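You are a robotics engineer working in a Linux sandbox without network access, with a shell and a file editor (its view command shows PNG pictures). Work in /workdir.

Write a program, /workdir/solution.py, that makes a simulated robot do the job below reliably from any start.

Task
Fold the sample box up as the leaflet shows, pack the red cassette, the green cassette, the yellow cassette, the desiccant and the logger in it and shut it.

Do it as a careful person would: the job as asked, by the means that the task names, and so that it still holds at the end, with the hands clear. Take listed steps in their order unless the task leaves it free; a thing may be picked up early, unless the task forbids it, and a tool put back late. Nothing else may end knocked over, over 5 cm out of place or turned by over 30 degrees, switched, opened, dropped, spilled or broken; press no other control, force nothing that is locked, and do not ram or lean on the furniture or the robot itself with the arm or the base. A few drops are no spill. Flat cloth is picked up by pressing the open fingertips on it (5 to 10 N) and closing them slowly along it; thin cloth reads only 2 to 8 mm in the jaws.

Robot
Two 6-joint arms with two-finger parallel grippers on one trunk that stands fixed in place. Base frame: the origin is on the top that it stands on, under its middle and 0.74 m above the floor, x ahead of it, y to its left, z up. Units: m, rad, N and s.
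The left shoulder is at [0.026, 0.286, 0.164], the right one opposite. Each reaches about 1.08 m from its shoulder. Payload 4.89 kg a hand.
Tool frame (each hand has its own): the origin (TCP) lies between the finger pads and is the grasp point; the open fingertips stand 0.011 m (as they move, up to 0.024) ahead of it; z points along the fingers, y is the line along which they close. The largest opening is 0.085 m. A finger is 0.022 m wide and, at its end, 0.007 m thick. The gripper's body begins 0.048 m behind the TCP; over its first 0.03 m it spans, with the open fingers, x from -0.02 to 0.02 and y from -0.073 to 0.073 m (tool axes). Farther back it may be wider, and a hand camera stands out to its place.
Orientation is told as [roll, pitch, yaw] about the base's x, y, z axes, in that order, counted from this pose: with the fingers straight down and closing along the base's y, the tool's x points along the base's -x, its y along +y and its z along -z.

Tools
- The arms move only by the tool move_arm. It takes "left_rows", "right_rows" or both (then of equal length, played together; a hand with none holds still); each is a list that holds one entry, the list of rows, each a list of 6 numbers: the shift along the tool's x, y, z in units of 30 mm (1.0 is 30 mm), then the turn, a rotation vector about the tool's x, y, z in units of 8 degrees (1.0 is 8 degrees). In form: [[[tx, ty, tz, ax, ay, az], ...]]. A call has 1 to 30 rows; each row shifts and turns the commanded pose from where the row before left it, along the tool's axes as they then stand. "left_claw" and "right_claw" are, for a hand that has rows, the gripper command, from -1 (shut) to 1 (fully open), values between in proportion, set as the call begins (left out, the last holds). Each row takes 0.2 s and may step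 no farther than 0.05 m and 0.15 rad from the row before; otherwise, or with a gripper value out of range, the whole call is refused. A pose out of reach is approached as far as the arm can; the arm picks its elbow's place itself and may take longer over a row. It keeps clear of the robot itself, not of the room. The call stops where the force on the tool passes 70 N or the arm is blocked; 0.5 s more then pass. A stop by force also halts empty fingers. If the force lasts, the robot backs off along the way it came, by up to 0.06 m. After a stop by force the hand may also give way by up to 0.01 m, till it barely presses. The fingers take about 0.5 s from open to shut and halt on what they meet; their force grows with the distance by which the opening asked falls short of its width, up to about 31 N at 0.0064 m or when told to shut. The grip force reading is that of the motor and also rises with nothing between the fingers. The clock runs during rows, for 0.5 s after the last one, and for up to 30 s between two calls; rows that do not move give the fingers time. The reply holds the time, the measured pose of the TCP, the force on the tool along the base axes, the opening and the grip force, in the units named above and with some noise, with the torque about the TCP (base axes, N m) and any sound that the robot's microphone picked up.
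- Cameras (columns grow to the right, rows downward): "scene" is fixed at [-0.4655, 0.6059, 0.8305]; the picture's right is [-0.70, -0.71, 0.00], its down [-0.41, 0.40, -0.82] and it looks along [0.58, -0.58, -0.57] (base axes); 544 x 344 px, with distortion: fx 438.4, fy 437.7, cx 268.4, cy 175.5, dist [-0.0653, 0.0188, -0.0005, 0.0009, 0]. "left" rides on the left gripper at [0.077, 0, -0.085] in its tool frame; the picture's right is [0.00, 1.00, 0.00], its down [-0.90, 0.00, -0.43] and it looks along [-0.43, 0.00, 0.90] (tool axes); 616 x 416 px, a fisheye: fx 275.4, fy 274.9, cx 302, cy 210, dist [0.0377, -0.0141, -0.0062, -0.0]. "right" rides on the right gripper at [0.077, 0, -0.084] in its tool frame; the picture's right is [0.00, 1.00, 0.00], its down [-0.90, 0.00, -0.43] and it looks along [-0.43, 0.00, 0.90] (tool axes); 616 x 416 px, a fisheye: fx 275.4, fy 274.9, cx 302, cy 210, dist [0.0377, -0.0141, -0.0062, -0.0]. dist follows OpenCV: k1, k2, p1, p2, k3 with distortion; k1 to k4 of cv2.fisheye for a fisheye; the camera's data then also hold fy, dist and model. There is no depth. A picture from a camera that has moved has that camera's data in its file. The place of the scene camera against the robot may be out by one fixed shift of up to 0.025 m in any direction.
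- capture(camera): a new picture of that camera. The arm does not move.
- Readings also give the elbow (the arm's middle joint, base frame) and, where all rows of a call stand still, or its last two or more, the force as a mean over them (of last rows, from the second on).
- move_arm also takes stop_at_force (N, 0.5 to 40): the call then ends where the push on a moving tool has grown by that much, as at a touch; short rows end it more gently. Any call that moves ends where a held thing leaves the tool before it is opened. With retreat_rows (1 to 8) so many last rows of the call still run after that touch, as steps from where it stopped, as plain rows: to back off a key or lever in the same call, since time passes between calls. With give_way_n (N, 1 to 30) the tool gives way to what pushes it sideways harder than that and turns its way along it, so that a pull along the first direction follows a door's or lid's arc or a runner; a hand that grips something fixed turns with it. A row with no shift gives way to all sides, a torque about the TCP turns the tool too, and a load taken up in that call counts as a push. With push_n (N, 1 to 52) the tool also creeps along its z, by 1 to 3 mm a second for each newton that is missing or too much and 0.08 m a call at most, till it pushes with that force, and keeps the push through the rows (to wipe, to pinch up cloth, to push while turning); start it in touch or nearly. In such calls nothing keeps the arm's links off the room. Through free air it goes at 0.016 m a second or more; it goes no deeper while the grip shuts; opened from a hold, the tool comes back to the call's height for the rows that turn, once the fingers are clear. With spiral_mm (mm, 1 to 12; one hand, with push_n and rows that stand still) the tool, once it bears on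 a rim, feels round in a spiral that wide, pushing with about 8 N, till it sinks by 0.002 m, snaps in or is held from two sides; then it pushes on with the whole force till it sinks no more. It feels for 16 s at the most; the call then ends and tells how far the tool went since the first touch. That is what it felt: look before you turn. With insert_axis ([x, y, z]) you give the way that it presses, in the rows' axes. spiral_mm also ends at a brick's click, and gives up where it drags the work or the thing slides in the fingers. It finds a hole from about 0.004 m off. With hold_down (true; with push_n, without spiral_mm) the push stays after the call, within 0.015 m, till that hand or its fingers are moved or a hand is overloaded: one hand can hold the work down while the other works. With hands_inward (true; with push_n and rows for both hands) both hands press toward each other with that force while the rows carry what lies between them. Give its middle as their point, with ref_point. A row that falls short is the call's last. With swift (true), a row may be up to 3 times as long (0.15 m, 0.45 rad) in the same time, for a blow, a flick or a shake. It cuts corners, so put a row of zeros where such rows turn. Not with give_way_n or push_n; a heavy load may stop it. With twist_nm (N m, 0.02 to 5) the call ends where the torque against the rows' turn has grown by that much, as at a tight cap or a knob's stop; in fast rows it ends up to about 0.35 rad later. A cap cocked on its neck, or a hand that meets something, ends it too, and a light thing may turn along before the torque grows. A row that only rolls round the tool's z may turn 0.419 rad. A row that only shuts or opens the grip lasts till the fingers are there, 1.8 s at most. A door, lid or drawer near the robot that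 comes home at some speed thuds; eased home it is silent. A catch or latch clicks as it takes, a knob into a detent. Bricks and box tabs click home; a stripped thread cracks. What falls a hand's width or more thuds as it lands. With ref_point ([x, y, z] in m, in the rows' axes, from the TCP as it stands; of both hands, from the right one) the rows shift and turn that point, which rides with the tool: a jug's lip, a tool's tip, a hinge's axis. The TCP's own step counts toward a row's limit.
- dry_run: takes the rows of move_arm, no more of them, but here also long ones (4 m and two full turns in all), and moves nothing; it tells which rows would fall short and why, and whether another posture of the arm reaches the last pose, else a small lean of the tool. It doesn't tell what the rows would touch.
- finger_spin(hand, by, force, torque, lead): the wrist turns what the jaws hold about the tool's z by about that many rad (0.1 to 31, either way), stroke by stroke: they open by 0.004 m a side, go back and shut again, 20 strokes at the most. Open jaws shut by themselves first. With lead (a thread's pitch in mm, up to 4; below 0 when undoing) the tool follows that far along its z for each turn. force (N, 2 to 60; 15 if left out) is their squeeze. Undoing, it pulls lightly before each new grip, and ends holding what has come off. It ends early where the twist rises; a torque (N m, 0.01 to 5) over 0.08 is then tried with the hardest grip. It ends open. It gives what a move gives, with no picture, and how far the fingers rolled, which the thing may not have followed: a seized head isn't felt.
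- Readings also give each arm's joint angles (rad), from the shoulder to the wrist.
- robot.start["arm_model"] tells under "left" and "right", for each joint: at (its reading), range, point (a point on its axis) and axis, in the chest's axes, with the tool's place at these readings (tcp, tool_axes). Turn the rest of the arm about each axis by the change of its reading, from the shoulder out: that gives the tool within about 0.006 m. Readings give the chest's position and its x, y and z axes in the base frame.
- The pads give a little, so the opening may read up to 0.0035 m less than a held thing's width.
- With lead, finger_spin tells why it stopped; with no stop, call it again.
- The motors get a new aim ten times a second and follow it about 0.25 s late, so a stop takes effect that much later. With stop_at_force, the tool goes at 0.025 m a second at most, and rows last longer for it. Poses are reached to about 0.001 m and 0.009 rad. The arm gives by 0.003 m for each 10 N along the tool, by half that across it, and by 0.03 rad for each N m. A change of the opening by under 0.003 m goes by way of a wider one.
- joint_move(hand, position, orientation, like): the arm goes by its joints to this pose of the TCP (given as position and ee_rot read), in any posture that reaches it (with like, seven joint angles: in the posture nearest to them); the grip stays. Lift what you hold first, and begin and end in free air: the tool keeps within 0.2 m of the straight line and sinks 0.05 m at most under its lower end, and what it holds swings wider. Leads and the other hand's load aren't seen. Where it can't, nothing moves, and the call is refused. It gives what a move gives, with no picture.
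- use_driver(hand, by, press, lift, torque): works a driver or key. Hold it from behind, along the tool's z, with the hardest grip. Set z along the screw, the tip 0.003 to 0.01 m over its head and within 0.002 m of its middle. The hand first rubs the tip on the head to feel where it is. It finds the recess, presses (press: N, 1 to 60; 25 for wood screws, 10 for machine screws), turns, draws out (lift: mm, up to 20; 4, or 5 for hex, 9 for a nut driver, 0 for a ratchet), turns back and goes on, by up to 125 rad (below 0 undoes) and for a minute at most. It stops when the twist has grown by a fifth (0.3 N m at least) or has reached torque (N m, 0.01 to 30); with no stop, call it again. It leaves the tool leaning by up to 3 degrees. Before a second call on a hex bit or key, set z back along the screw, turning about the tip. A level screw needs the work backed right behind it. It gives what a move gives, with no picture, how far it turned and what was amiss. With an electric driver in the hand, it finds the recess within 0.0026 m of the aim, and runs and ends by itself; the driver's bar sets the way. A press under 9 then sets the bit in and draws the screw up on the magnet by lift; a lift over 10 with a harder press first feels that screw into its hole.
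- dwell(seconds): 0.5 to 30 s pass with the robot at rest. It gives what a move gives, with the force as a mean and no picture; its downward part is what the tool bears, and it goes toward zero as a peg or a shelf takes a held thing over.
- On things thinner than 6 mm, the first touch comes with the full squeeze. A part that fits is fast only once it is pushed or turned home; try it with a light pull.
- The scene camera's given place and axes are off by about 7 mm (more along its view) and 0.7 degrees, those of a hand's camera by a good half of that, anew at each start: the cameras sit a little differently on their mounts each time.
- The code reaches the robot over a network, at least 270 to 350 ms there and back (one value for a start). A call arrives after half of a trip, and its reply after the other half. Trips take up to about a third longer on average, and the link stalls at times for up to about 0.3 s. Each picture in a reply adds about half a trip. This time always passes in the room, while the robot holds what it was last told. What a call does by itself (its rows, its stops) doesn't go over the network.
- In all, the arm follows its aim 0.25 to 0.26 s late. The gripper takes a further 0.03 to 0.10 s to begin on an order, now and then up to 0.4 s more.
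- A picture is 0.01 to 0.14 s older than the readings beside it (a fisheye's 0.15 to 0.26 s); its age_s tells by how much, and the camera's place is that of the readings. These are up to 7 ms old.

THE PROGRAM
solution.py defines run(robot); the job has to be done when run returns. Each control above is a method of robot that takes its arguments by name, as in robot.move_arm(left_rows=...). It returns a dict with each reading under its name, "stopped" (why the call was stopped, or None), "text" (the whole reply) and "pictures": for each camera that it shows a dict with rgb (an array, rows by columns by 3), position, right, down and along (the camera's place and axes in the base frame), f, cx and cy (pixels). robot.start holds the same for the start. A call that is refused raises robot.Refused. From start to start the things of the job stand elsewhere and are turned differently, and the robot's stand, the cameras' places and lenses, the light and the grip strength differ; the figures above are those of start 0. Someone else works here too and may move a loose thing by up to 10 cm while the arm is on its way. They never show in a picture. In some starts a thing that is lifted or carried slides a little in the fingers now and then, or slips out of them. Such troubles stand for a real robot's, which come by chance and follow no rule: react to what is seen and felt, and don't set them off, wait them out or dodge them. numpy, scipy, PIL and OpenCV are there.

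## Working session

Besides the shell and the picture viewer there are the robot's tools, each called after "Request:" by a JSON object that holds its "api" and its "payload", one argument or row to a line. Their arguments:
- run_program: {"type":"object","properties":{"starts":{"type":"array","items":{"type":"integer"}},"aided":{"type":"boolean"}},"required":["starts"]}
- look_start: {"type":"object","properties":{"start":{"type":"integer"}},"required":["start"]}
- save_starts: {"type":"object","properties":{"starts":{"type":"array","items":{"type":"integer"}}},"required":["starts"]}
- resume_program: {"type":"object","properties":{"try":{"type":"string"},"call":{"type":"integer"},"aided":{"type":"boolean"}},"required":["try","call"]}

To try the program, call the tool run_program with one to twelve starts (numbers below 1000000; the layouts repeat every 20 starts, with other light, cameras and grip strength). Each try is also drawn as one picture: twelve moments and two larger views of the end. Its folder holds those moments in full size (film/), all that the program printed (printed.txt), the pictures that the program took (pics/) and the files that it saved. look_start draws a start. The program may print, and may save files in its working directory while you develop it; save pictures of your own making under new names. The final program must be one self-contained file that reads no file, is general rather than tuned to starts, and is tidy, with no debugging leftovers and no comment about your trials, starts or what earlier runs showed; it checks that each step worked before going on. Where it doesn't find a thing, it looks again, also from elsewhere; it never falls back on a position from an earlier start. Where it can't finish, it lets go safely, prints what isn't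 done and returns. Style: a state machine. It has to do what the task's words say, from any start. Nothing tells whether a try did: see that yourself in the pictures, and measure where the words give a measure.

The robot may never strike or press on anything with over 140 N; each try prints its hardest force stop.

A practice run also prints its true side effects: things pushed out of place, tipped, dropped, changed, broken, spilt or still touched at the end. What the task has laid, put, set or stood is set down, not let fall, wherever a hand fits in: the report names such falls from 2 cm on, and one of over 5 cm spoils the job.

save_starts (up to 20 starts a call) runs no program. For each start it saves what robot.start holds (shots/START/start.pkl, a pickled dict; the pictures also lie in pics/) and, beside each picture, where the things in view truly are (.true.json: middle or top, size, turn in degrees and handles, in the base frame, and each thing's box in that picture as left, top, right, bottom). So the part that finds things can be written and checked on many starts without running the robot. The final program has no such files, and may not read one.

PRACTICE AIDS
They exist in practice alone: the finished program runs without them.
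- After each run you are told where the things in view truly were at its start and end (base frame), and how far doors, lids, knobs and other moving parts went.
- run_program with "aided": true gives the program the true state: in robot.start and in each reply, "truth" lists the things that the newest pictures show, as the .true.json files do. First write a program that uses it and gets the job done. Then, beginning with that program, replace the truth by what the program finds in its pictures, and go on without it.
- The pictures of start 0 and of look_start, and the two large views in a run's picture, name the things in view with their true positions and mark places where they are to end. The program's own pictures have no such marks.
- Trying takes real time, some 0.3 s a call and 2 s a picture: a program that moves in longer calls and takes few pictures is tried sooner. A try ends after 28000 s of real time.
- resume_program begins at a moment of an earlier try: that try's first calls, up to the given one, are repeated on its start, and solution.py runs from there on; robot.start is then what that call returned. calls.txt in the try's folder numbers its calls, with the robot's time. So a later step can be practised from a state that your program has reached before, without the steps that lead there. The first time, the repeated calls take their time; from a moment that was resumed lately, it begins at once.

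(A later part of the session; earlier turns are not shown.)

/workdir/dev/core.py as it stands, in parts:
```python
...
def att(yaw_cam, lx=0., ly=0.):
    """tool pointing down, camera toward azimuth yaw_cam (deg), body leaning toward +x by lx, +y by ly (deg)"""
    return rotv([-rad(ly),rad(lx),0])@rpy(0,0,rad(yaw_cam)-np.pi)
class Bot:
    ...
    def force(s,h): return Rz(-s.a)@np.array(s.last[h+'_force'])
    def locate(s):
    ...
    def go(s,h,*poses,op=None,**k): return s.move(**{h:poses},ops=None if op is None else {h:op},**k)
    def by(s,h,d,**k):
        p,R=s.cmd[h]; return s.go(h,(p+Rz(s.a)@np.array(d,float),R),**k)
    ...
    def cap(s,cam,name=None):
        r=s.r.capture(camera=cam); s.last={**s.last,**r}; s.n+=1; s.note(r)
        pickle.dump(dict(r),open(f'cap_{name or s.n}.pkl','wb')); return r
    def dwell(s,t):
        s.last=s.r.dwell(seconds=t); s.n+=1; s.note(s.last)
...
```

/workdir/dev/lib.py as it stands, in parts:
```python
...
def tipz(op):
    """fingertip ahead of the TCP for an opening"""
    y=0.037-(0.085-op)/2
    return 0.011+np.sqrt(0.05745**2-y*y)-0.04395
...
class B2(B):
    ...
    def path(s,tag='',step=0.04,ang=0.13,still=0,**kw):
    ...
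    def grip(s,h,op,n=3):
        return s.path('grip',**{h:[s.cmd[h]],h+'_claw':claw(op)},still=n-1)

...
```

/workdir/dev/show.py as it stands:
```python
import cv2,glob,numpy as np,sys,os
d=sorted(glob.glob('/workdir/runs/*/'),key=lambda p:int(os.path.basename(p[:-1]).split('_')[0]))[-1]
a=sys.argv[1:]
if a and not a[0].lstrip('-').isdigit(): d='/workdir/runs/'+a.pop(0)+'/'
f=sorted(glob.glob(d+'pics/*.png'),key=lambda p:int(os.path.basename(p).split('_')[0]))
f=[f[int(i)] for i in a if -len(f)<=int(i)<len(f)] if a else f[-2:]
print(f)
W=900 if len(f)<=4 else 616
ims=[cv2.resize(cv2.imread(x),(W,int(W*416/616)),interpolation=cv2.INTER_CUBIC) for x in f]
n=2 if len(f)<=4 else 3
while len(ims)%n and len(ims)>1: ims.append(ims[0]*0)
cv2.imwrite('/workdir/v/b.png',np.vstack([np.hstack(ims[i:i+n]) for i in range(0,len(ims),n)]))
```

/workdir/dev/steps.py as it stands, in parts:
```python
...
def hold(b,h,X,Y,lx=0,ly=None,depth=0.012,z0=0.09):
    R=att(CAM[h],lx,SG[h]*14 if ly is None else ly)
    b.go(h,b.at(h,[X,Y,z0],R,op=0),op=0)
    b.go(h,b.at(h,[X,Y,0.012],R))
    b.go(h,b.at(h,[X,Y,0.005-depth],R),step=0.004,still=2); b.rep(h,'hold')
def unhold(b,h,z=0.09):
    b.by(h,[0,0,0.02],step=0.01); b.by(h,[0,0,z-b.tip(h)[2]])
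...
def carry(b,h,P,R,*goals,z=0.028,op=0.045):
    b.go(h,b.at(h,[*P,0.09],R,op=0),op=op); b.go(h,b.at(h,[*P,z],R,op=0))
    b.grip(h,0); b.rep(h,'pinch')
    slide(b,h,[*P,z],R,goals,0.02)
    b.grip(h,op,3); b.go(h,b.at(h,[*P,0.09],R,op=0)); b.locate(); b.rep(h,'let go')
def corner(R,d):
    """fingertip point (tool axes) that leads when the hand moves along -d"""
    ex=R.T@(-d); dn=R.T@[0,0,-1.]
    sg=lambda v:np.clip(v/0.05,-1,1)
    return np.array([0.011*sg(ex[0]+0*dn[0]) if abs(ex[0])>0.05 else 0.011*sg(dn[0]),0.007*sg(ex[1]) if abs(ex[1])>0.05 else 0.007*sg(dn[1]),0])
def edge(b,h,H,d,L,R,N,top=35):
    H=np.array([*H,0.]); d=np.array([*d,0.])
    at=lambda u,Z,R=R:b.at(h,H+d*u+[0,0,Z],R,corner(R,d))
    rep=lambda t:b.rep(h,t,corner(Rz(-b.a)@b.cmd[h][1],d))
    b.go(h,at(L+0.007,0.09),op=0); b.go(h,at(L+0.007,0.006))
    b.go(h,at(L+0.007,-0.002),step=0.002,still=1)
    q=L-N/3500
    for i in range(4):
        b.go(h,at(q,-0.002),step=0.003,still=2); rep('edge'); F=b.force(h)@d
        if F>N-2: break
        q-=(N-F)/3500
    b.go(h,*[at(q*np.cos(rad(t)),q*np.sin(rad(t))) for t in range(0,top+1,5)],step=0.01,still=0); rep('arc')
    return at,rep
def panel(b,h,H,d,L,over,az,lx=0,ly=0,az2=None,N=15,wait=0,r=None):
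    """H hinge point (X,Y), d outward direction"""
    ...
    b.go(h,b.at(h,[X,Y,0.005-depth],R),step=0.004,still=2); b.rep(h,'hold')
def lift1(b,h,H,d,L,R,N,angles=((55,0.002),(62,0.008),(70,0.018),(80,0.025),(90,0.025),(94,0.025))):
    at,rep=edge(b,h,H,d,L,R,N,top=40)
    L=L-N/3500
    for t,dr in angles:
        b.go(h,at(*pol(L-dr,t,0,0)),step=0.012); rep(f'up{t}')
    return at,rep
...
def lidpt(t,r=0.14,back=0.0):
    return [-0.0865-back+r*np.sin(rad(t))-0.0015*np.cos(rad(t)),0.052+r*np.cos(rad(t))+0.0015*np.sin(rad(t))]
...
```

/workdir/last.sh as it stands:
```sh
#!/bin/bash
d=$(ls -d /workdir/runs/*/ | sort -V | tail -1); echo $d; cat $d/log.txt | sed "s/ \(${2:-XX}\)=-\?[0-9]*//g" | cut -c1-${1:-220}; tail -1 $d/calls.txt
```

```bash
cd /workdir; cat >> dev/steps.py <<'E'
def pinchfront(b,h='left',X=0.045):
    R=att(0,30)
    b.go(h,b.at(h,[X+0.03,0.0835,0.085],R,op=0),op=0.04); b.go(h,b.at(h,[X,0.0835,0.03],R,op=0)); b.grip(h,0); b.rep(h,'pinch')
def unpinch(b,h='left'):
    b.grip(h,0.04); p,R=b.cmd[h]; b.go(h,(p-R[:,2]*0.06,R)); b.rep(h,'unpinched')
def lidarc(b,t,drop=0.022,e=0,X=0.02,h='right'):
    R=att(-90,12); off=corner(R,np.array([0,-1.,0]))
    return b.at(h,[X,-0.0865-e-0.2135*np.cos(rad(t)),0.2135*np.sin(rad(t))-drop],R,off)
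def lidpush(b,t,r=None,X=0.0,h='right'):
    f=min(t/60,1); R=att(-90,12-12*f,-15*f); off=corner(R,np.array([0,-1.,0]))
    return b.at(h,[X,*lidpt(t,r or 0.14-0.03*f)],R,off)
SLOTS={'red cassette':(-0.045,-0.033),'green cassette':(0,-0.052),'yellow cassette':(0.045,-0.033),'desiccant':(-0.04,0.03),'logger':(0.025,0.027)}
def pack(b,h='left'):
    for n,(X,Y) in SLOTS.items():
        t=b.T[n]; c=np.array(t['centre']); w=t['size'][1]; zt=0.005 if n=='logger' else 0.014
        az=90 if n!='logger' else (t['yaw']-30)%180+30
        R=att(az); P=lambda z:(np.array([c[0],c[1],z+tipz(w)]),R)
        b.go(h,(np.r_[b.cmd[h][0][:2],0.17],b.cmd[h][1]),P(0.15),op=w+0.02); b.go(h,P(zt),step=0.025); b.grip(h,0); b.rep(h,n); b.go(h,P(0.15)); b.dwell(2); b.rep(h,'up')
        R=att(0); b.op[h]=w
        b.go(h,b.at(h,[X,Y,0.15],R),b.at(h,[X,Y,zt+0.015],R)); b.go(h,b.at(h,[X,Y,zt+0.0025],R),step=0.005,still=1); b.rep(h,'down')
        b.grip(h,w+0.008); b.by(h,[0,0,0.12])
    b.cap(h); b.locate()
    for n in SLOTS: log(n,Rz(-b.a)@(np.array(b.T[n]['centre'])-b.c),b.T[n]['tilt'])
E
cat > solution.py <<'E'
import sys; sys.path.insert(0,'/workdir/dev')
from steps import *
def run(robot):
    b=Bot(robot); b.op={'left':0.0,'right':0.0}; b.cap('right'); b.cap('scene'); b.locate(); b.rep('left')
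    carry(b,'left',(0.0815,-0.03),att(90),(0.175,0.10,0))
    hold(b,'left',0,-0.165,lx=4,ly=10); b.cap('scene'); b.locate()
    panel(b,'right',(0.03,-0.30),(0,-1),0.04,118,-90,15,0)
    unhold(b,'left',0.12); b.cap('scene'); b.locate()
    pinchfront(b); b.cap('scene'); b.locate()
    at,rep=lift1(b,'right',(0.03,-0.0865),(0,-1),0.215,att(-90,12),8,((48,0.001),(55,0.003),(62,0.008),(70,0.016),(80,0.02),(91,0.02)))
    for t in (10,20,30,40):
        b.go('right',lidpush(b,t,0.14,0.02),step=0.01,still=1); b.rep('right',f't{t}')
    b.cap('scene')
    b.go('right',*[lidpush(b,t,0.14,0.02) for t in (30,20,10,0)],*[lidarc(b,t) for t in (80,70,60,50,40,30,20)],lidarc(b,20,e=0.02),lidarc(b,20,e=0.02,drop=-0.1),step=0.015)
    unpinch(b); b.cap('scene'); b.locate(); b.rep('left')
    b.go('left',(np.array([0.35,0.15,0.25]),att(90))); b.cap('left'); b.cap('scene')
    pack(b); b.cap('scene'); b.rep('left')
E
```

```text
(no output)
```

Request:
{"api": "resume_program", "payload": {
  "try": "045_start11",
  "call": 214,
  "aided": true
}}

```text
start 11: the program ran to its end; ended at 608 s after 101 calls; force stops 0; side effects: none; picture: runs/054_start11/film.png
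truly, at the start (base frame, m): sample box middle [0.149, -0.244, 0.002], turned -163.0 degrees; red cassette middle [0.44, 0.359, 0.016], turned -123.0 degrees; sample box inside top [0.149, -0.246, 0.003], turned -163.0 degrees; green cassette middle [0.416, 0.028, 0.016], turned -44.0 degrees; yellow cassette middle [0.335, 0.054, 0.016], turned -41.0 degrees; desiccant middle [0.335, 0.224, 0.015], turned 68.0 degrees; logger middle [0.575, 0.084, 0.01], turned 126.0 degrees; leaflet middle [0.48, -0.339, 0.133], turned -89.0 degrees; salt pot middle [0.459, 0.115, 0.03], turned -79.0 degrees; weighing dish middle [0.579, 0.275, 0.012], turned -95.0 degrees; spare beaker middle [0.518, -0.005, 0.048], turned -93.0 degrees; sample box left back ear middle [0.283, -0.32, 0.002], turned to 0.0 degrees (shut 90.0, open 0.0); sample box left side middle [0.251, -0.213, 0.002], turned to 0.0 degrees (shut 90.0, open 0.0); sample box left lid wing middle [0.306, -0.428, 0.002], turned to 0.0 degrees (shut 90.0, open 0.0); sample box left front ear middle [0.218, -0.106, 0.002], turned to -0.0 degrees (shut 90.0, open 0.0); sample box back wall middle [0.182, -0.351, 0.002], turned to -0.0 degrees (shut 90.0, open 0.0)
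truly, at the end (base frame, m): sample box middle [0.176, 0.104, 0.002], turned 180.0 degrees; red cassette middle [0.129, 0.073, 0.019], turned 147.0 degrees; sample box inside top [0.176, 0.102, 0.003], turned 180.0 degrees; green cassette middle [0.176, 0.054, 0.019], turned -126.0 degrees; yellow cassette middle [0.218, 0.071, 0.019], turned -131.0 degrees; desiccant middle [0.135, 0.135, 0.018], turned -22.0 degrees; logger middle [0.2, 0.133, 0.013], turned 0.0 degrees; sample box wall top middle [0.176, 0.187, 0.052], turned to 91.1 degrees (shut 90.0, open 0.0); sample box inner wall middle [0.176, 0.183, 0.027], turned to 88.1 degrees (shut 90.0, open 0.0); sample box left front ear middle [0.228, 0.187, 0.027], turned to 89.6 degrees (shut 90.0, open 0.0); sample box left side middle [0.257, 0.104, 0.027], turned to 89.5 degrees (shut 90.0, open 0.0); sample box front wall middle [0.176, 0.191, 0.027], turned to 89.4 degrees (shut 90.0, open 0.0); sample box right side middle [0.094, 0.104, 0.027], turned to 89.5 degrees (shut 90.0, open 0.0); sample box left back ear middle [0.229, 0.019, 0.027], turned to 86.6 degrees (shut 90.0, open 0.0); sample box right back ear middle [0.122, 0.019, 0.027], turned to 86.9 degrees (shut 90.0, open 0.0); sample box lid flap middle [0.175, -0.215, 0.014], turned to 17.8 degrees (shut 90.0, open 0.0)
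truly, parts that move: sample box left back ear turns from 90 (shut) to 0 (open) degrees: 0 at the start, 0 to 86.7 on the way, 86.6 at the end; sample box left side turns from 90 (shut) to 0 (open) degrees: 0 at the start, 0 to 90.1 on the way, 89.5 at the end; sample box left lid wing turns from 90 (shut) to 0 (open) degrees: 0 at the start, 0 to 88.4 on the way, 88.3 at the end; sample box left front ear turns from 90 (shut) to 0 (open) degrees: -0 at the start, -0 to 89.6 on the way, 89.6 at the end; sample box back wall turns from 90 (shut) to 0 (open) degrees: -0 at the start, -0 to 3.8 on the way, 3.8 at the end; sample box lid turns from 90 (shut) to 0 (open) degrees: -1.1 at the start, -3.5 to 0.2 on the way, -3 at the end; sample box right lid wing turns from 90 (shut) to 0 (open) degrees: 90.3 at the start, 90.2 to 90.3 on the way, 90.2 at the end; sample box lid flap turns from 90 (shut) to 0 (open) degrees: 0.3 at the start, -0.1 to 110.8 on the way, 17.8 at the end
```

```bash
cd /workdir; ./last.sh 170 'FW\|WT\|LS\|RS\|LBE\|RBE\|LFE\|RFE\|LW\|RW'; python dev/show.py -2 -1
```

```text
/workdir/runs/054_start11/
#2  l 35.8 -229.7 120.0 F 0.0 -0.4 -0.7 op0.1 g31 taken | B(143,110,-1) BW=3 LID=-1
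#5 pinch l 80.4 -29.1 27.3 F 0.4 -0.7 -0.8 op3.0 g34  | B(142,110,-1) BW=3 IW=87
#6 slid l 82.1 -28.3 27.3 F -0.5 0.1 -0.5 op3.0 g34  | B(176,102,0) BW=3 IW=87
#8 let go l 82.5 -30.6 93.6 F 0.0 -0.5 -1.2 op44.8 g0  | B(176,102,0) BW=3 IW=87
#11 hold l -0.2 -164.4 3.8 F -5.4 2.5 28.9 op0.0 g28  | B(176,101,0,tilt3) BW=3
#16 edge r 31.5 -341.4 -0.9 F 1.7 -18.4 3.5 op0.1 g29  | B(176,101,0,tilt3) BW=3 IW=87
#17 arc r 31.7 -331.7 25.5 F 2.3 -14.9 7.8 op0.1 g29  | B(176,102,0,tilt3) BW=3 IW=87 FLAP=39
#18 rel r 31.2 -346.9 2.7 F -0.4 -0.5 0.6 op0.1 g31  | B(176,102,0,tilt3) BW=3 IW=87 FLAP=15
#19 over r 31.0 -288.7 28.8 F 0.0 -1.9 1.5 op0.1 g31  | B(175,102,0,tilt3) BW=3 IW=87 FLAP=111
#20 done r 30.1 -320.5 91.2 F 0.2 0.0 -0.5 op0.1 g32  | B(175,102,0,tilt3) BW=3 IW=87 FLAP=57
#26 pinch l 45.1 84.8 29.6 F -0.1 0.6 0.4 op9.7 g39  | B(175,104,0) IW=88 LID=-1 FLAP=57
#31 edge r 30.9 -301.4 1.2 F 0.2 -5.3 10.5 op0.1 g32  | B(175,104,0) IW=88 LID=-3 FLAP=1
#32 edge r 30.5 -300.2 1.3 F 0.8 -4.4 8.1 op0.1 g32  | B(175,105,0) IW=88 LID=-3 FLAP=1
#33 edge r 30.5 -300.1 1.2 F 1.5 -5.5 9.2 op0.1 g32  | B(175,105,0) IW=88 LID=-3 FLAP=1
#34 edge r 30.4 -299.3 1.1 F 2.0 -5.7 10.7 op0.1 g31  | B(175,105,0) BW=3 IW=88 LID=-4 FLAP=1
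#35 arc r 29.6 -247.4 135.2 F -0.6 -0.0 -0.8 op0.1 g31  | B(175,104,0) IW=88 LID=-3 FLAP=18
#36 up48 r 28.5 -227.9 157.5 F 1.0 0.1 0.2 op0.1 g32  | B(175,104,0) IW=88 LID=-3 FLAP=18
#37 up55 r 28.8 -207.2 172.6 F -0.6 -0.1 -0.2 op0.1 g32  | B(175,104,0) BW=4 IW=88 LID=-3
#38 up62 r 30.1 -182.3 181.3 F -0.1 0.3 0.5 op0.1 g31  | B(175,104,0) BW=4 IW=88 LID=-3
#39 up70 r 29.6 -154.4 185.5 F 0.3 0.6 -0.6 op0.1 g32  | B(175,104,0) BW=4 IW=88 LID=-3
#40 up80 r 29.5 -119.8 190.2 F -0.5 -1.1 0.8 op0.1 g32  | B(175,104,0) BW=4 IW=88 LID=-3
#41 up91 r 28.5 -83.7 192.7 F -0.5 -0.5 0.2 op0.1 g31  | B(176,104,0) BW=4 IW=88 LID=-3
#42 t10 r 11.7 -76.3 191.7 F -0.0 0.4 0.0 op0.1 g32  | B(176,104,0) BW=4 IW=88 LID=-3
#43 t20 r 12.3 -52.1 185.1 F 0.0 0.0 0.5 op0.1 g32  | B(176,104,0) BW=4 IW=88 LID=-3
#44 t30 r 11.3 -29.9 173.9 F 0.1 0.2 0.4 op0.1 g31  | B(176,104,0) BW=4 IW=88 LID=-3
#45 t40 r 11.6 -9.9 158.8 F -0.4 -0.2 0.2 op0.1 g31  | B(176,104,0) BW=4 IW=88 LID=-3
#50 unpinched l 77.2 82.3 82.3 F -0.2 0.8 1.2 op40.6 g0  | B(176,104,0) IW=88 LID=-3 FLAP=18
#51  l 77.1 82.6 82.3 F -0.2 0.8 1.2 op40.6 g0 taken | B(176,104,0) IW=88 LID=-3 FLAP=18
#57 red cassette l 263.8 257.1 13.1 F 0.2 -0.7 0.0 op40.2 g39  | B(176,104,0) BW=4 LID=-3 FLAP=18
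#59 up l 265.1 255.9 148.4 F -0.1 0.4 0.1 op40.2 g38  | B(176,104,0) BW=4 LID=-3 FLAP=18
#61 down l -44.1 -30.9 16.0 F 0.4 1.1 2.5 op40.2 g38  | B(176,104,0) BW=4 IW=88 FLAP=18
#66 green cassette l 240.3 -75.8 12.2 F -0.7 0.4 -0.1 op40.9 g39  | B(176,104,0) BW=4 LID=-3 FLAP=18
#68 up l 239.5 -75.6 148.7 F -0.6 -0.3 -0.3 op40.9 g38  | B(176,104,0) BW=4 LID=-3 FLAP=18
#70 down l 0.5 -50.0 15.0 F 0.9 -0.2 1.3 op40.4 g37  | B(176,104,0) BW=4 IW=88 LID=-3
#75 yellow cassette l 158.6 -47.3 13.1 F 0.0 -0.6 -0.4 op40.8 g38  | B(176,104,0) BW=4 IW=88 FLAP=18
#77 up l 159.2 -49.4 149.7 F 0.2 1.2 -1.1 op40.8 g39  | B(176,104,0) LID=-3 FLAP=18
#79 down l 45.4 -32.6 16.1 F -0.3 -0.5 1.9 op40.8 g39  | B(176,104,0) BW=4 IW=88 FLAP=18
#84 desiccant l 158.1 121.9 13.5 F -0.1 -0.2 1.4 op30.0 g38  | B(176,104,0) IW=88 LID=-3 FLAP=18
#86 up l 159.1 122.2 148.5 F 0.4 -0.2 -0.4 op30.0 g39  | B(176,104,0) IW=88 LID=-3 FLAP=18
#88 down l -39.6 31.4 16.7 F -0.7 0.9 3.3 op30.0 g38  | B(176,104,0) BW=4 IW=88 FLAP=18
#93 logger l 398.8 -19.1 1.8 F -0.3 -0.0 0.1 op34.0 g39  | B(176,104,0) BW=4 LID=-3 FLAP=18
#95 up l 398.4 -17.9 147.7 F 0.3 -0.2 0.5 op34.0 g38  | B(176,104,0) BW=4 LID=-3 FLAP=18
#97 down l 24.3 29.5 6.7 F -0.9 -0.0 0.6 op34.0 g39  | B(176,104,0) BW=4 IW=88 FLAP=18
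red cassette [-0.0467 -0.0309  0.019 ] 0
green cassette [ 0.0003 -0.0499  0.019 ] 0
yellow cassette [ 0.0423 -0.0329  0.019 ] 0
desiccant [-0.0408  0.0311  0.018 ] 0
logger [0.0242 0.0291 0.013 ] 0
#101  l 25.4 27.1 126.7 F -0.3 0.7 -0.1 op41.3 g0 taken | B(176,104,0) IW=88 FLAP=18
315 607.7 s capture
['/workdir/runs/054_start11/pics/368_left.png', '/workdir/runs/054_start11/pics/369_scene.png']
```

View /workdir/v/b.png

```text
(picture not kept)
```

```bash
cd /workdir; python - <<'E'
s=open('dev/steps.py').read()
s=s.replace("def edge(b,h,H,d,L,R,N,top=35):","def edge(b,h,H,d,L,R,N,top=35,land=0.007):")
s=s.replace("""    b.go(h,at(L+0.007,0.09),op=0); b.go(h,at(L+0.007,0.006))
    b.go(h,at(L+0.007,-0.002),step=0.002,still=1)""","""    b.go(h,at(L+land,0.09),op=0); b.go(h,at(L+land,0.006))
    if land>0.008: b.go(h,at(L+land,0.002),at(L+0.007,0.002),step=0.008)
    b.go(h,at(L+0.007,-0.002),step=0.002,still=1)""")
s=s.replace("(90,0.025),(94,0.025))):\n    at,rep=edge(b,h,H,d,L,R,N,top=40)","(90,0.025),(94,0.025)),land=0.007):\n    at,rep=edge(b,h,H,d,L,R,N,top=40,land=land)")
s+='''
def second(b,h,H,d,L,over,R):
    H=np.array([*H,0.]); d=np.array([*d,0.]); r=L-0.011
    at=lambda u,Z:b.at(h,H+d*u+[0,0,Z],R,corner(R,d))
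    b.go(h,at(L+0.008,0.09),at(L+0.008,0.015),op=0); b.go(h,at(L+0.008,0.0025),step=0.015,still=1)
    arc=lambda t:at(r*np.cos(rad(t))+0.0015*np.sin(rad(t)),0.0015+r*np.sin(rad(t))-0.0015*np.cos(rad(t)))
    b.go(h,at(L-0.003,0.0025),*[arc(t) for t in np.linspace(25,over,int((over-25)/10)+2)],step=0.01,still=2); b.rep(h,'over')
    b.go(h,*[arc(t) for t in np.linspace(over,60,5)],at(0.04,0.04),at(0.04,0.09),step=0.015); b.rep(h,'done')
'''
open('dev/steps.py','w').write(s)
E
cat > solution.py <<'E'
import sys; sys.path.insert(0,'/workdir/dev')
from steps import *
def run(robot):
    b=Bot(robot); b.op={'left':0.04,'right':0.0}; b.cap('scene'); b.locate(); b.rep('left')
    b.go('left',b.at('left',[0,-0.1,0.13],att(90,4,10)))
    hold(b,'left',0,-0.165,lx=4,ly=10); b.cap('scene'); b.locate()
    second(b,'right',(0.03,-0.30),(0,-1),0.04,118,att(-90,15))
    unhold(b,'left',0.12); b.cap('scene'); b.locate()
    pinchfront(b); b.cap('scene'); b.locate()
    at,rep=lift1(b,'right',(0.03,-0.0865),(0,-1),0.215,att(-90,15),8,((48,0.001),(55,0.003),(62,0.008),(70,0.016),(80,0.02),(91,0.02)),land=0.035)
    for t in (10,20,30,40):
        b.go('right',lidpush(b,t,0.14,0.02),step=0.01,still=1); b.rep('right',f't{t}')
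    b.cap('scene')
    b.go('right',*[lidpush(b,t,0.14,0.02) for t in (30,20,10,0)],*[lidarc(b,t) for t in (80,70,60,50,40,30,20)],lidarc(b,20,e=0.02),lidarc(b,20,e=0.02,drop=-0.1),step=0.015)
    unpinch(b); b.cap('scene'); b.locate(); b.rep('left')
E
```

```text
(no output)
```

Request:
{"api": "resume_program", "payload": {
  "try": "054_start11",
  "call": 315,
  "aided": true
}}

```text
start 11: the program ran to its end; ended at 681 s after 40 calls; force stops 0; side effects: none; picture: runs/055_start11/film.png
truly, at the start (base frame, m): sample box middle [0.149, -0.244, 0.002], turned -163.0 degrees; red cassette middle [0.44, 0.359, 0.016], turned -123.0 degrees; sample box inside top [0.149, -0.246, 0.003], turned -163.0 degrees; green cassette middle [0.416, 0.028, 0.016], turned -44.0 degrees; yellow cassette middle [0.335, 0.054, 0.016], turned -41.0 degrees; desiccant middle [0.335, 0.224, 0.015], turned 68.0 degrees; logger middle [0.575, 0.084, 0.01], turned 126.0 degrees; leaflet middle [0.48, -0.339, 0.133], turned -89.0 degrees; salt pot middle [0.459, 0.115, 0.03], turned -79.0 degrees; weighing dish middle [0.579, 0.275, 0.012], turned -95.0 degrees; spare beaker middle [0.518, -0.005, 0.048], turned -93.0 degrees; sample box left back ear middle [0.283, -0.32, 0.002], turned to 0.0 degrees (shut 90.0, open 0.0); sample box left side middle [0.251, -0.213, 0.002], turned to 0.0 degrees (shut 90.0, open 0.0); sample box left lid wing middle [0.306, -0.428, 0.002], turned to 0.0 degrees (shut 90.0, open 0.0); sample box left front ear middle [0.218, -0.106, 0.002], turned to -0.0 degrees (shut 90.0, open 0.0); sample box back wall middle [0.182, -0.351, 0.002], turned to -0.0 degrees (shut 90.0, open 0.0)
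truly, at the end (base frame, m): sample box middle [0.175, 0.105, 0.002], turned 180.0 degrees; red cassette middle [0.129, 0.074, 0.019], turned 147.0 degrees; sample box inside top [0.175, 0.103, 0.003], turned 180.0 degrees; green cassette middle [0.175, 0.056, 0.019], turned -135.0 degrees; yellow cassette middle [0.219, 0.072, 0.019], turned -131.0 degrees; desiccant middle [0.135, 0.136, 0.018], turned -23.0 degrees; logger middle [0.2, 0.134, 0.013], turned 0.0 degrees; sample box wall top middle [0.175, 0.189, 0.052], turned to 89.9 degrees (shut 90.0, open 0.0); sample box left side middle [0.257, 0.105, 0.027], turned to 89.3 degrees (shut 90.0, open 0.0); sample box inner wall middle [0.175, 0.185, 0.027], turned to 89.3 degrees (shut 90.0, open 0.0); sample box lid flap middle [0.174, -0.199, 0.065], turned to 42.1 degrees (shut 90.0, open 0.0); sample box left back ear middle [0.228, 0.021, 0.027], turned to 87.7 degrees (shut 90.0, open 0.0); sample box left lid wing middle [0.252, -0.108, 0.045], turned to 88.1 degrees (shut 90.0, open 0.0); sample box lid middle [0.174, -0.11, 0.025], turned to 15.6 degrees (shut 90.0, open 0.0); sample box right side middle [0.093, 0.105, 0.027], turned to 89.4 degrees (shut 90.0, open 0.0); sample box right lid wing middle [0.097, -0.107, 0.045], turned to 90.1 degrees (shut 90.0, open 0.0)
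truly, parts that move: sample box left back ear turns from 90 (shut) to 0 (open) degrees: 0 at the start, 0 to 97.7 on the way, 87.7 at the end; sample box left side turns from 90 (shut) to 0 (open) degrees: 0 at the start, 0 to 90.1 on the way, 89.3 at the end; sample box left lid wing turns from 90 (shut) to 0 (open) degrees: 0 at the start, 0 to 88.4 on the way, 88.1 at the end; sample box left front ear turns from 90 (shut) to 0 (open) degrees: -0 at the start, -0 to -0 on the way, -0 at the end; sample box back wall turns from 90 (shut) to 0 (open) degrees: -0 at the start, -0.1 to 4.6 on the way, 4.6 at the end; sample box lid turns from 90 (shut) to 0 (open) degrees: -1.1 at the start, -3.5 to 71.6 on the way, 15.6 at the end; sample box right lid wing turns from 90 (shut) to 0 (open) degrees: 90.3 at the start, 90.1 to 90.3 on the way, 90.1 at the end; sample box lid flap turns from 90 (shut) to 0 (open) degrees: 0.3 at the start, -0.1 to 110.8 on the way, 42.1 at the end
```

```bash
cd /workdir; ./last.sh 170 'FW\|WT\|LS\|RS\|LBE\|RBE\|LFE\|RFE\|LW\|RW'; python dev/show.py -2 -1
```

```text
/workdir/runs/055_start11/
#1  l 25.1 27.4 126.7 F -0.0 -0.4 -0.7 op41.7 g0 taken | B(176,104,0) BW=4 IW=88 FLAP=18
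#5 hold l -0.3 -164.6 3.8 F -2.2 3.2 27.8 op0.0 g29  | B(176,104,0) FLAP=18
#9 over r 22.5 -301.6 31.2 F -0.2 -2.9 0.3 op0.1 g32  | B(175,104,0) IW=88 FLAP=109
#10 done r 22.0 -352.4 92.5 F -0.4 -0.4 -0.4 op0.1 g31  | B(175,104,0) IW=88 FLAP=55
#16 pinch l 44.5 84.3 32.2 F 0.1 0.5 -0.6 op9.6 g38  | B(175,105,0) IW=89 FLAP=55
#22 edge r 30.3 -300.7 5.5 F -5.5 -4.1 24.9 op0.1 g29  | B(175,106,0) IW=89 LID=-2 FLAP=90
#23 edge r 30.4 -300.5 5.4 F -5.4 -6.6 24.5 op0.1 g28  | B(175,106,0) IW=89 LID=-2 FLAP=90
#24 arc r 30.0 -252.2 136.6 F -0.9 -5.2 4.3 op0.1 g28  | B(175,106,0) IW=89 LID=7 FLAP=74
#25 up48 r 30.0 -230.7 158.4 F -0.5 -5.7 3.1 op0.1 g32  | B(175,106,0) IW=89 LID=9 FLAP=74
#26 up55 r 30.0 -210.7 173.6 F 0.5 -4.9 5.8 op0.1 g31  | B(175,106,0) IW=89 LID=13 FLAP=76
#27 up62 r 29.9 -185.0 181.5 F -1.5 -1.9 4.8 op0.1 g31  | B(175,106,0) IW=89 LID=37 FLAP=78
#28 up70 r 29.5 -156.5 185.6 F -0.9 -0.9 3.8 op0.1 g31  | B(175,106,0) IW=89 LID=54 FLAP=70
#29 up80 r 30.3 -122.2 189.8 F -0.2 -0.6 1.6 op0.1 g31  | B(175,105,0) IW=89 LID=64 FLAP=64
#30 up91 r 30.2 -85.1 192.9 F -0.1 -0.1 1.6 op0.1 g32  | B(175,105,0) IW=89 LID=65 FLAP=60
#31 t10 r 14.1 -75.6 191.5 F 0.5 0.0 0.9 op0.1 g31  | B(175,105,0) IW=89 LID=68 FLAP=60
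#32 t20 r 12.7 -53.0 185.1 F -0.7 -1.2 0.4 op0.1 g32  | B(175,105,0) IW=89 LID=71 FLAP=59
#33 t30 r 13.6 -33.8 183.6 F -2.3 -13.6 23.5 op0.1 g29  | B(175,108,0) IW=89 LID=72 FLAP=75
#34 t40 r 12.4 -10.8 158.9 F 0.1 -0.4 0.9 op0.1 g31  | B(175,105,0) BW=5 IW=89 LID=30
#39 unpinched l 75.9 83.6 84.0 F 0.5 0.2 -0.3 op40.4 g0  | B(175,105,0) IW=89 LID=16 FLAP=42
#40  l 75.9 83.9 84.0 F 0.5 0.2 -0.3 op40.4 g0 taken | B(175,105,0) IW=89 LID=16 FLAP=42
355 680.9 s capture
['/workdir/runs/055_start11/pics/408_scene.png', '/workdir/runs/055_start11/pics/413_scene.png']
```

View /workdir/v/b.png

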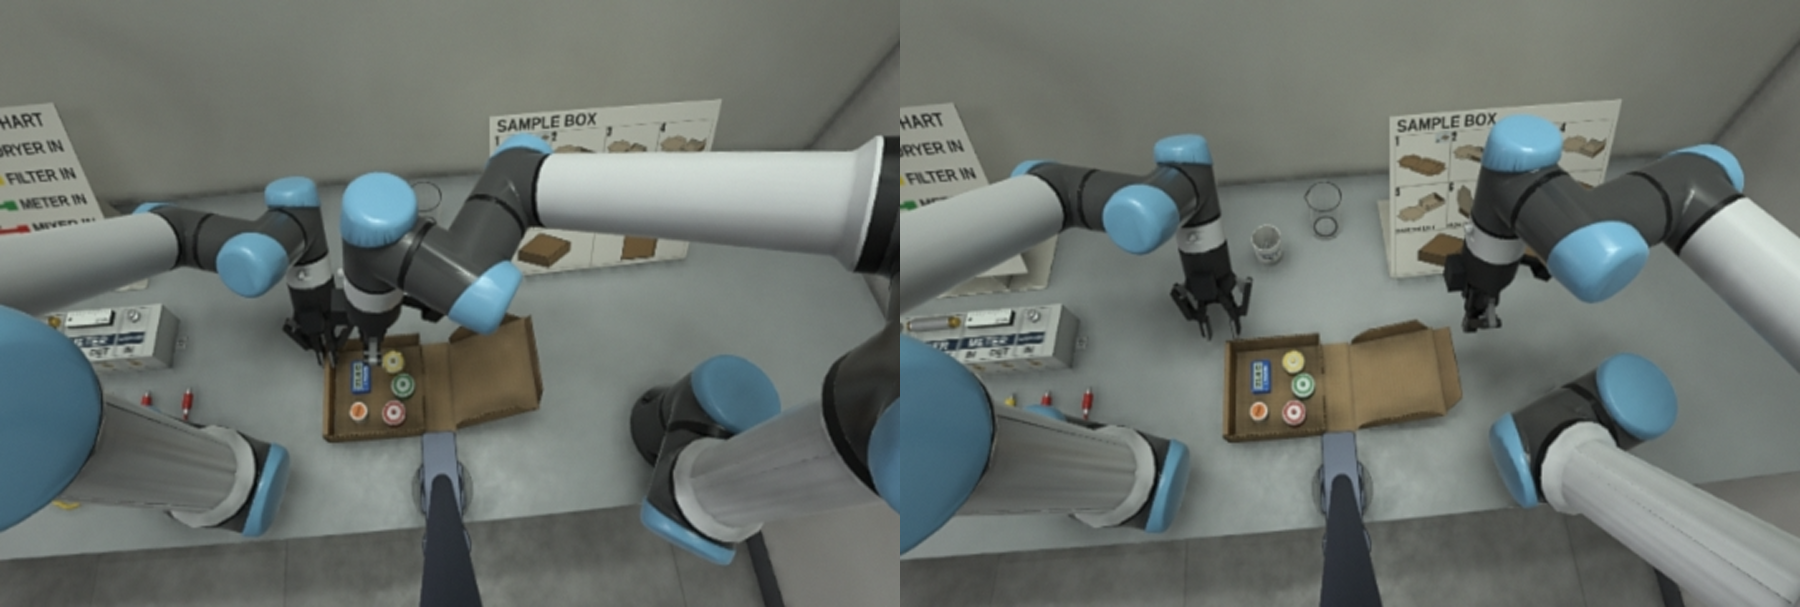

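```bash
cd /workdir; cat >> dev/steps.py <<'E'
def flappt(b,beta,phi,r=0.029,X=0.04,h='left'):
    R=att(90,18,10); off=corner(R,np.array([0,1.,0])); off[1]=0
    F=np.array([-0.0865+0.163*np.cos(rad(beta)),0.052+0.163*np.sin(rad(beta))]); a=rad(beta-phi)
    P=F+r*np.array([np.cos(a),np.sin(a)])+0.0015*np.array([-np.sin(a),np.cos(a)])
    return b.at(h,[X,*P],R,off)
E
cat > solution.py <<'E'
import sys; sys.path.insert(0,'/workdir/dev')
from steps import *
def run(robot):
    b=Bot(robot); b.op={'left':0.04,'right':0.0}; b.cap('scene'); b.locate(); b.rep('left')
    pinchfront(b); b.cap('scene'); b.locate()
    b.go('right',lidarc(b,10,e=0.04,drop=-0.1),lidarc(b,10,e=0.04,drop=0.02))
    for t in (15,25,35,45,55,65,75,85):
        b.go('right',lidarc(b,t,drop=0.022 if t<40 else 0.035),step=0.015); b.rep('right',f'a{t}')
    for t in (0,10,20,30,40):
        b.go('right',lidpush(b,t,0.12,0.0),step=0.01,still=1); b.rep('right',f't{t}')
    unpinch(b); b.go('left',b.at('left',[0.07,0.14,0.15],att(90,18,10)),op=0); b.cap('scene'); b.locate(); b.rep('left')
    for t in (50,60,65):
        b.go('right',lidpush(b,t,0.11,-0.02),step=0.01,still=1); b.rep('right',f't{t}')
    b.cap('scene'); b.locate(); b.rep('left')
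E
```

```text
(no output)
```

Request:
{"api": "resume_program", "payload": {
  "try": "055_start11",
  "call": 355,
  "aided": true
}}

```text
start 11: the program crashed; ended at 707 s after 19 calls; force stops 1, the hardest at 71 N; side effects: sample box front is still touched; sample box inner is still touched; sample box lid is still touched; picture: runs/056_start11/film.png
truly, at the start (base frame, m): sample box middle [0.149, -0.244, 0.002], turned -163.0 degrees; red cassette middle [0.44, 0.359, 0.016], turned -123.0 degrees; sample box inside top [0.149, -0.246, 0.003], turned -163.0 degrees; green cassette middle [0.416, 0.028, 0.016], turned -44.0 degrees; yellow cassette middle [0.335, 0.054, 0.016], turned -41.0 degrees; desiccant middle [0.335, 0.224, 0.015], turned 68.0 degrees; logger middle [0.575, 0.084, 0.01], turned 126.0 degrees; leaflet middle [0.48, -0.339, 0.133], turned -89.0 degrees; salt pot middle [0.459, 0.115, 0.03], turned -79.0 degrees; weighing dish middle [0.579, 0.275, 0.012], turned -95.0 degrees; spare beaker middle [0.518, -0.005, 0.048], turned -93.0 degrees; sample box left back ear middle [0.283, -0.32, 0.002], turned to 0.0 degrees (shut 90.0, open 0.0); sample box left side middle [0.251, -0.213, 0.002], turned to 0.0 degrees (shut 90.0, open 0.0); sample box left lid wing middle [0.306, -0.428, 0.002], turned to 0.0 degrees (shut 90.0, open 0.0); sample box left front ear middle [0.218, -0.106, 0.002], turned to -0.0 degrees (shut 90.0, open 0.0); sample box back wall middle [0.182, -0.351, 0.002], turned to -0.0 degrees (shut 90.0, open 0.0)
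truly, at the end (base frame, m): sample box middle [0.174, 0.117, 0.002], turned 178.0 degrees; red cassette middle [0.127, 0.087, 0.019], turned 145.0 degrees; sample box inside top [0.174, 0.115, 0.003], turned 178.0 degrees; green cassette middle [0.172, 0.067, 0.019], turned -137.0 degrees; yellow cassette middle [0.216, 0.082, 0.019], turned -134.0 degrees; desiccant middle [0.135, 0.149, 0.018], turned -25.0 degrees; logger middle [0.2, 0.144, 0.013], turned -2.0 degrees; sample box left front ear middle [0.23, 0.198, 0.027], turned to 90.0 degrees (shut 90.0, open 0.0); sample box lid flap middle [0.174, 0.116, 0.182], turned to 55.2 degrees (shut 90.0, open 0.0); sample box wall top middle [0.177, 0.199, 0.052], turned to 89.8 degrees (shut 90.0, open 0.0); sample box inner wall middle [0.177, 0.197, 0.027], turned to 90.8 degrees (shut 90.0, open 0.0); sample box front wall middle [0.177, 0.203, 0.027], turned to 90.4 degrees (shut 90.0, open 0.0); sample box lid middle [0.171, 0.051, 0.114], turned to 61.6 degrees (shut 90.0, open 0.0); sample box left side middle [0.255, 0.114, 0.027], turned to 89.2 degrees (shut 90.0, open 0.0); sample box right lid wing middle [0.094, 0.072, 0.106], turned to 88.1 degrees (shut 90.0, open 0.0); sample box left lid wing middle [0.25, 0.066, 0.106], turned to 86.4 degrees (shut 90.0, open 0.0)
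truly, parts that move: sample box left back ear turns from 90 (shut) to 0 (open) degrees: 0 at the start, 0 to 87.9 on the way, 87.6 at the end; sample box left side turns from 90 (shut) to 0 (open) degrees: 0 at the start, 0 to 89.5 on the way, 89.2 at the end; sample box left lid wing turns from 90 (shut) to 0 (open) degrees: 0 at the start, 0 to 88.3 on the way, 86.4 at the end; sample box left front ear turns from 90 (shut) to 0 (open) degrees: -0 at the start, -0 to 90 on the way, 90 at the end; sample box back wall turns from 90 (shut) to 0 (open) degrees: -0 at the start, -0.1 to 4.6 on the way, 4.6 at the end; sample box wall top turns from 90 (shut) to 0 (open) degrees: 91.1 at the start, 89.8 to 91.4 on the way, 89.8 at the end; sample box inner wall turns from 90 (shut) to 0 (open) degrees: 88.1 at the start, 88.1 to 90.8 on the way, 90.8 at the end; sample box front wall turns from 90 (shut) to 0 (open) degrees: 89.4 at the start, 89.4 to 90.5 on the way, 90.4 at the end
Traceback (most recent call last):
  File "solution.py", line 10, in run
    b.go('right',lidpush(b,t,0.12,0.0),step=0.01,still=1); b.rep('right',f't{t}')
    ~~~~^^^^^^^^^^^^^^^^^^^^^^^^^^^^^^^^^^^^^^^^^^^^^^^^^
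  File "/workdir/dev/core.py", line 74, in go
    def go(s,h,*poses,op=None,**k): return s.move(**{h:poses},ops=None if op is None else {h:op},**k)
                                           ~~~~~~^^^^^^^^^^^^^^^^^^^^^^^^^^^^^^^^^^^^^^^^^^^^^^^^^^^^
  File "/workdir/dev/core.py", line 66, in move
    if r['stopped'] and 'limit' in r['stopped']: s.rep(h,'!!'); raise RuntimeError('force stop')
                                                                ^^^^^^^^^^^^^^^^^^^^^^^^^^^^^^^^
RuntimeError: force stop
```

```bash
cd /workdir; ./last.sh 170 'FW\|WT\|LS\|RS\|LBE\|RBE\|LFE\|RFE\|LW\|RW'
```

```text
/workdir/runs/056_start11/
#1  l 75.5 83.8 84.4 F 0.0 -0.4 -0.7 op40.5 g0 taken | B(175,105,0) IW=89 LID=16 FLAP=42
#4 pinch l 45.4 84.2 28.5 F -1.0 0.1 2.4 op9.4 g38  | B(175,106,0) IW=90 FLAP=42
#7 a15 r 12.6 -304.0 35.5 F 0.3 -1.0 1.5 op0.1 g31  | B(175,106,0) IW=90 LID=20 FLAP=77
#8 a25 r 13.0 -292.1 70.6 F -0.8 0.3 0.2 op0.1 g32  | B(175,106,0) IW=90 LID=24 FLAP=62
#9 a35 r 13.7 -273.2 104.4 F -0.2 0.2 0.1 op0.1 g32  | B(175,106,0) IW=90 LID=27 FLAP=57
#10 a45 r 13.7 -248.7 119.6 F -0.2 -0.8 0.4 op0.1 g29  | B(175,106,0) IW=90 LID=34 FLAP=55
#11 a55 r 12.5 -220.1 143.7 F 0.4 -0.3 -0.4 op0.1 g29  | B(175,106,0) IW=90 LID=38 FLAP=55
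#12 a65 r 13.4 -189.3 161.1 F 0.0 -0.4 -0.2 op0.1 g28  | B(175,106,0) IW=90 LID=42 FLAP=55
#13 a75 r 13.3 -154.0 174.4 F 0.5 -1.0 1.4 op0.1 g29  | B(175,106,0) IW=90 LID=47 FLAP=55
#14 a85 r 13.2 -116.6 180.8 F 0.7 0.0 0.0 op0.1 g31  | B(175,106,0) IW=90 LID=52 FLAP=55
#15 t0 r -6.4 -99.8 175.6 F 0.4 -0.5 0.4 op0.1 g32  | B(175,106,0) IW=90 LID=57 FLAP=55
#16 t10 r -6.8 -78.9 172.4 F -0.8 -0.8 -0.1 op0.1 g32  | B(175,106,0) IW=90 LID=60 FLAP=55
#17 t20 r -7.1 -59.4 167.2 F -0.3 -0.2 -0.4 op0.1 g31  | B(175,106,0) IW=90 LID=63 FLAP=55
#18 t30 r -7.6 -43.5 164.4 F -5.4 -16.4 17.2 op0.1 g29  | B(175,110,-1) IW=90 LID=63 FLAP=55
#19 !! r -9.4 -32.1 165.3 F -0.1 -4.0 6.2 op0.1 g29 stop 4 (right): the force on the tool passed its limit at 71 N (the readings are from after the stop) | B(174,117,-2) 
374 707.1 s move_arm
```

```bash
cd /workdir; cat >> dev/steps.py <<'E'
def lidstage1(b,h='right',top=52,r=0.018,inn=0.001):
    R=att(-90,15); off=corner(R,np.array([0,-1.,0])); L=0.215-inn
    def at(t,e=0):
        u=(L+e)*np.cos(rad(t))-r*np.sin(rad(t)); z=(L+e)*np.sin(rad(t))+r*np.cos(rad(t))+0.0015
        return b.at(h,[0.035,-0.0865-u,z],R,off)
    b.go(h,b.at(h,[0.035,-0.35,0.1],R,off),at(2,0.045),op=0); b.go(h,at(2),step=0.008,still=1); b.rep(h,'flap',off)
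    for t in (10,20,30,40,top):
        b.go(h,at(t),step=0.012); b.rep(h,f's{t}',off)
    b.go(h,*[at(t) for t in (40,30,22)],at(18,0.04),step=0.012,still=2); b.rep(h,'rel',off)
E
cat > solution.py <<'E'
import sys; sys.path.insert(0,'/workdir/dev')
from steps import *
def run(robot):
    b=Bot(robot); b.op={'left':0.04,'right':0.0}; b.cap('scene'); b.locate(); b.rep('left')
    b.go('left',b.at('left',[0,-0.1,0.13],att(90,4,10)))
    hold(b,'left',0,-0.165,lx=4,ly=10); b.cap('scene'); b.locate()
    second(b,'right',(0.03,-0.30),(0,-1),0.04,122,att(-90,15))
    unhold(b,'left',0.12); b.cap('scene'); b.locate()
    pinchfront(b); b.cap('scene'); b.locate()
    lidstage1(b); b.cap('scene'); b.rep('right')
    b.go('right',lidarc(b,10,e=0.04,drop=0.022))
    for t in (15,25,35,45,55,65,75,85):
        b.go('right',lidarc(b,t,drop=0.022),step=0.015); b.rep('right',f'a{t}')
    for t in (5,15,25,35,45,50):
        b.go('right',lidpush(b,t,None,0.0),step=0.01,still=1); b.rep('right',f't{t}')
        if np.linalg.norm(b.force('right'))>8: return
    unpinch(b); b.go('left',b.at('left',[0.07,0.14,0.15],att(90,18,10)),op=0); b.cap('scene'); b.locate(); b.rep('left')
    for t in (55,60,65):
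        b.go('right',lidpush(b,t,0.11,-0.01),step=0.01,still=1); b.rep('right',f't{t}')
    b.cap('scene'); b.locate(); b.rep('left')
E
```

```text
(no output)
```

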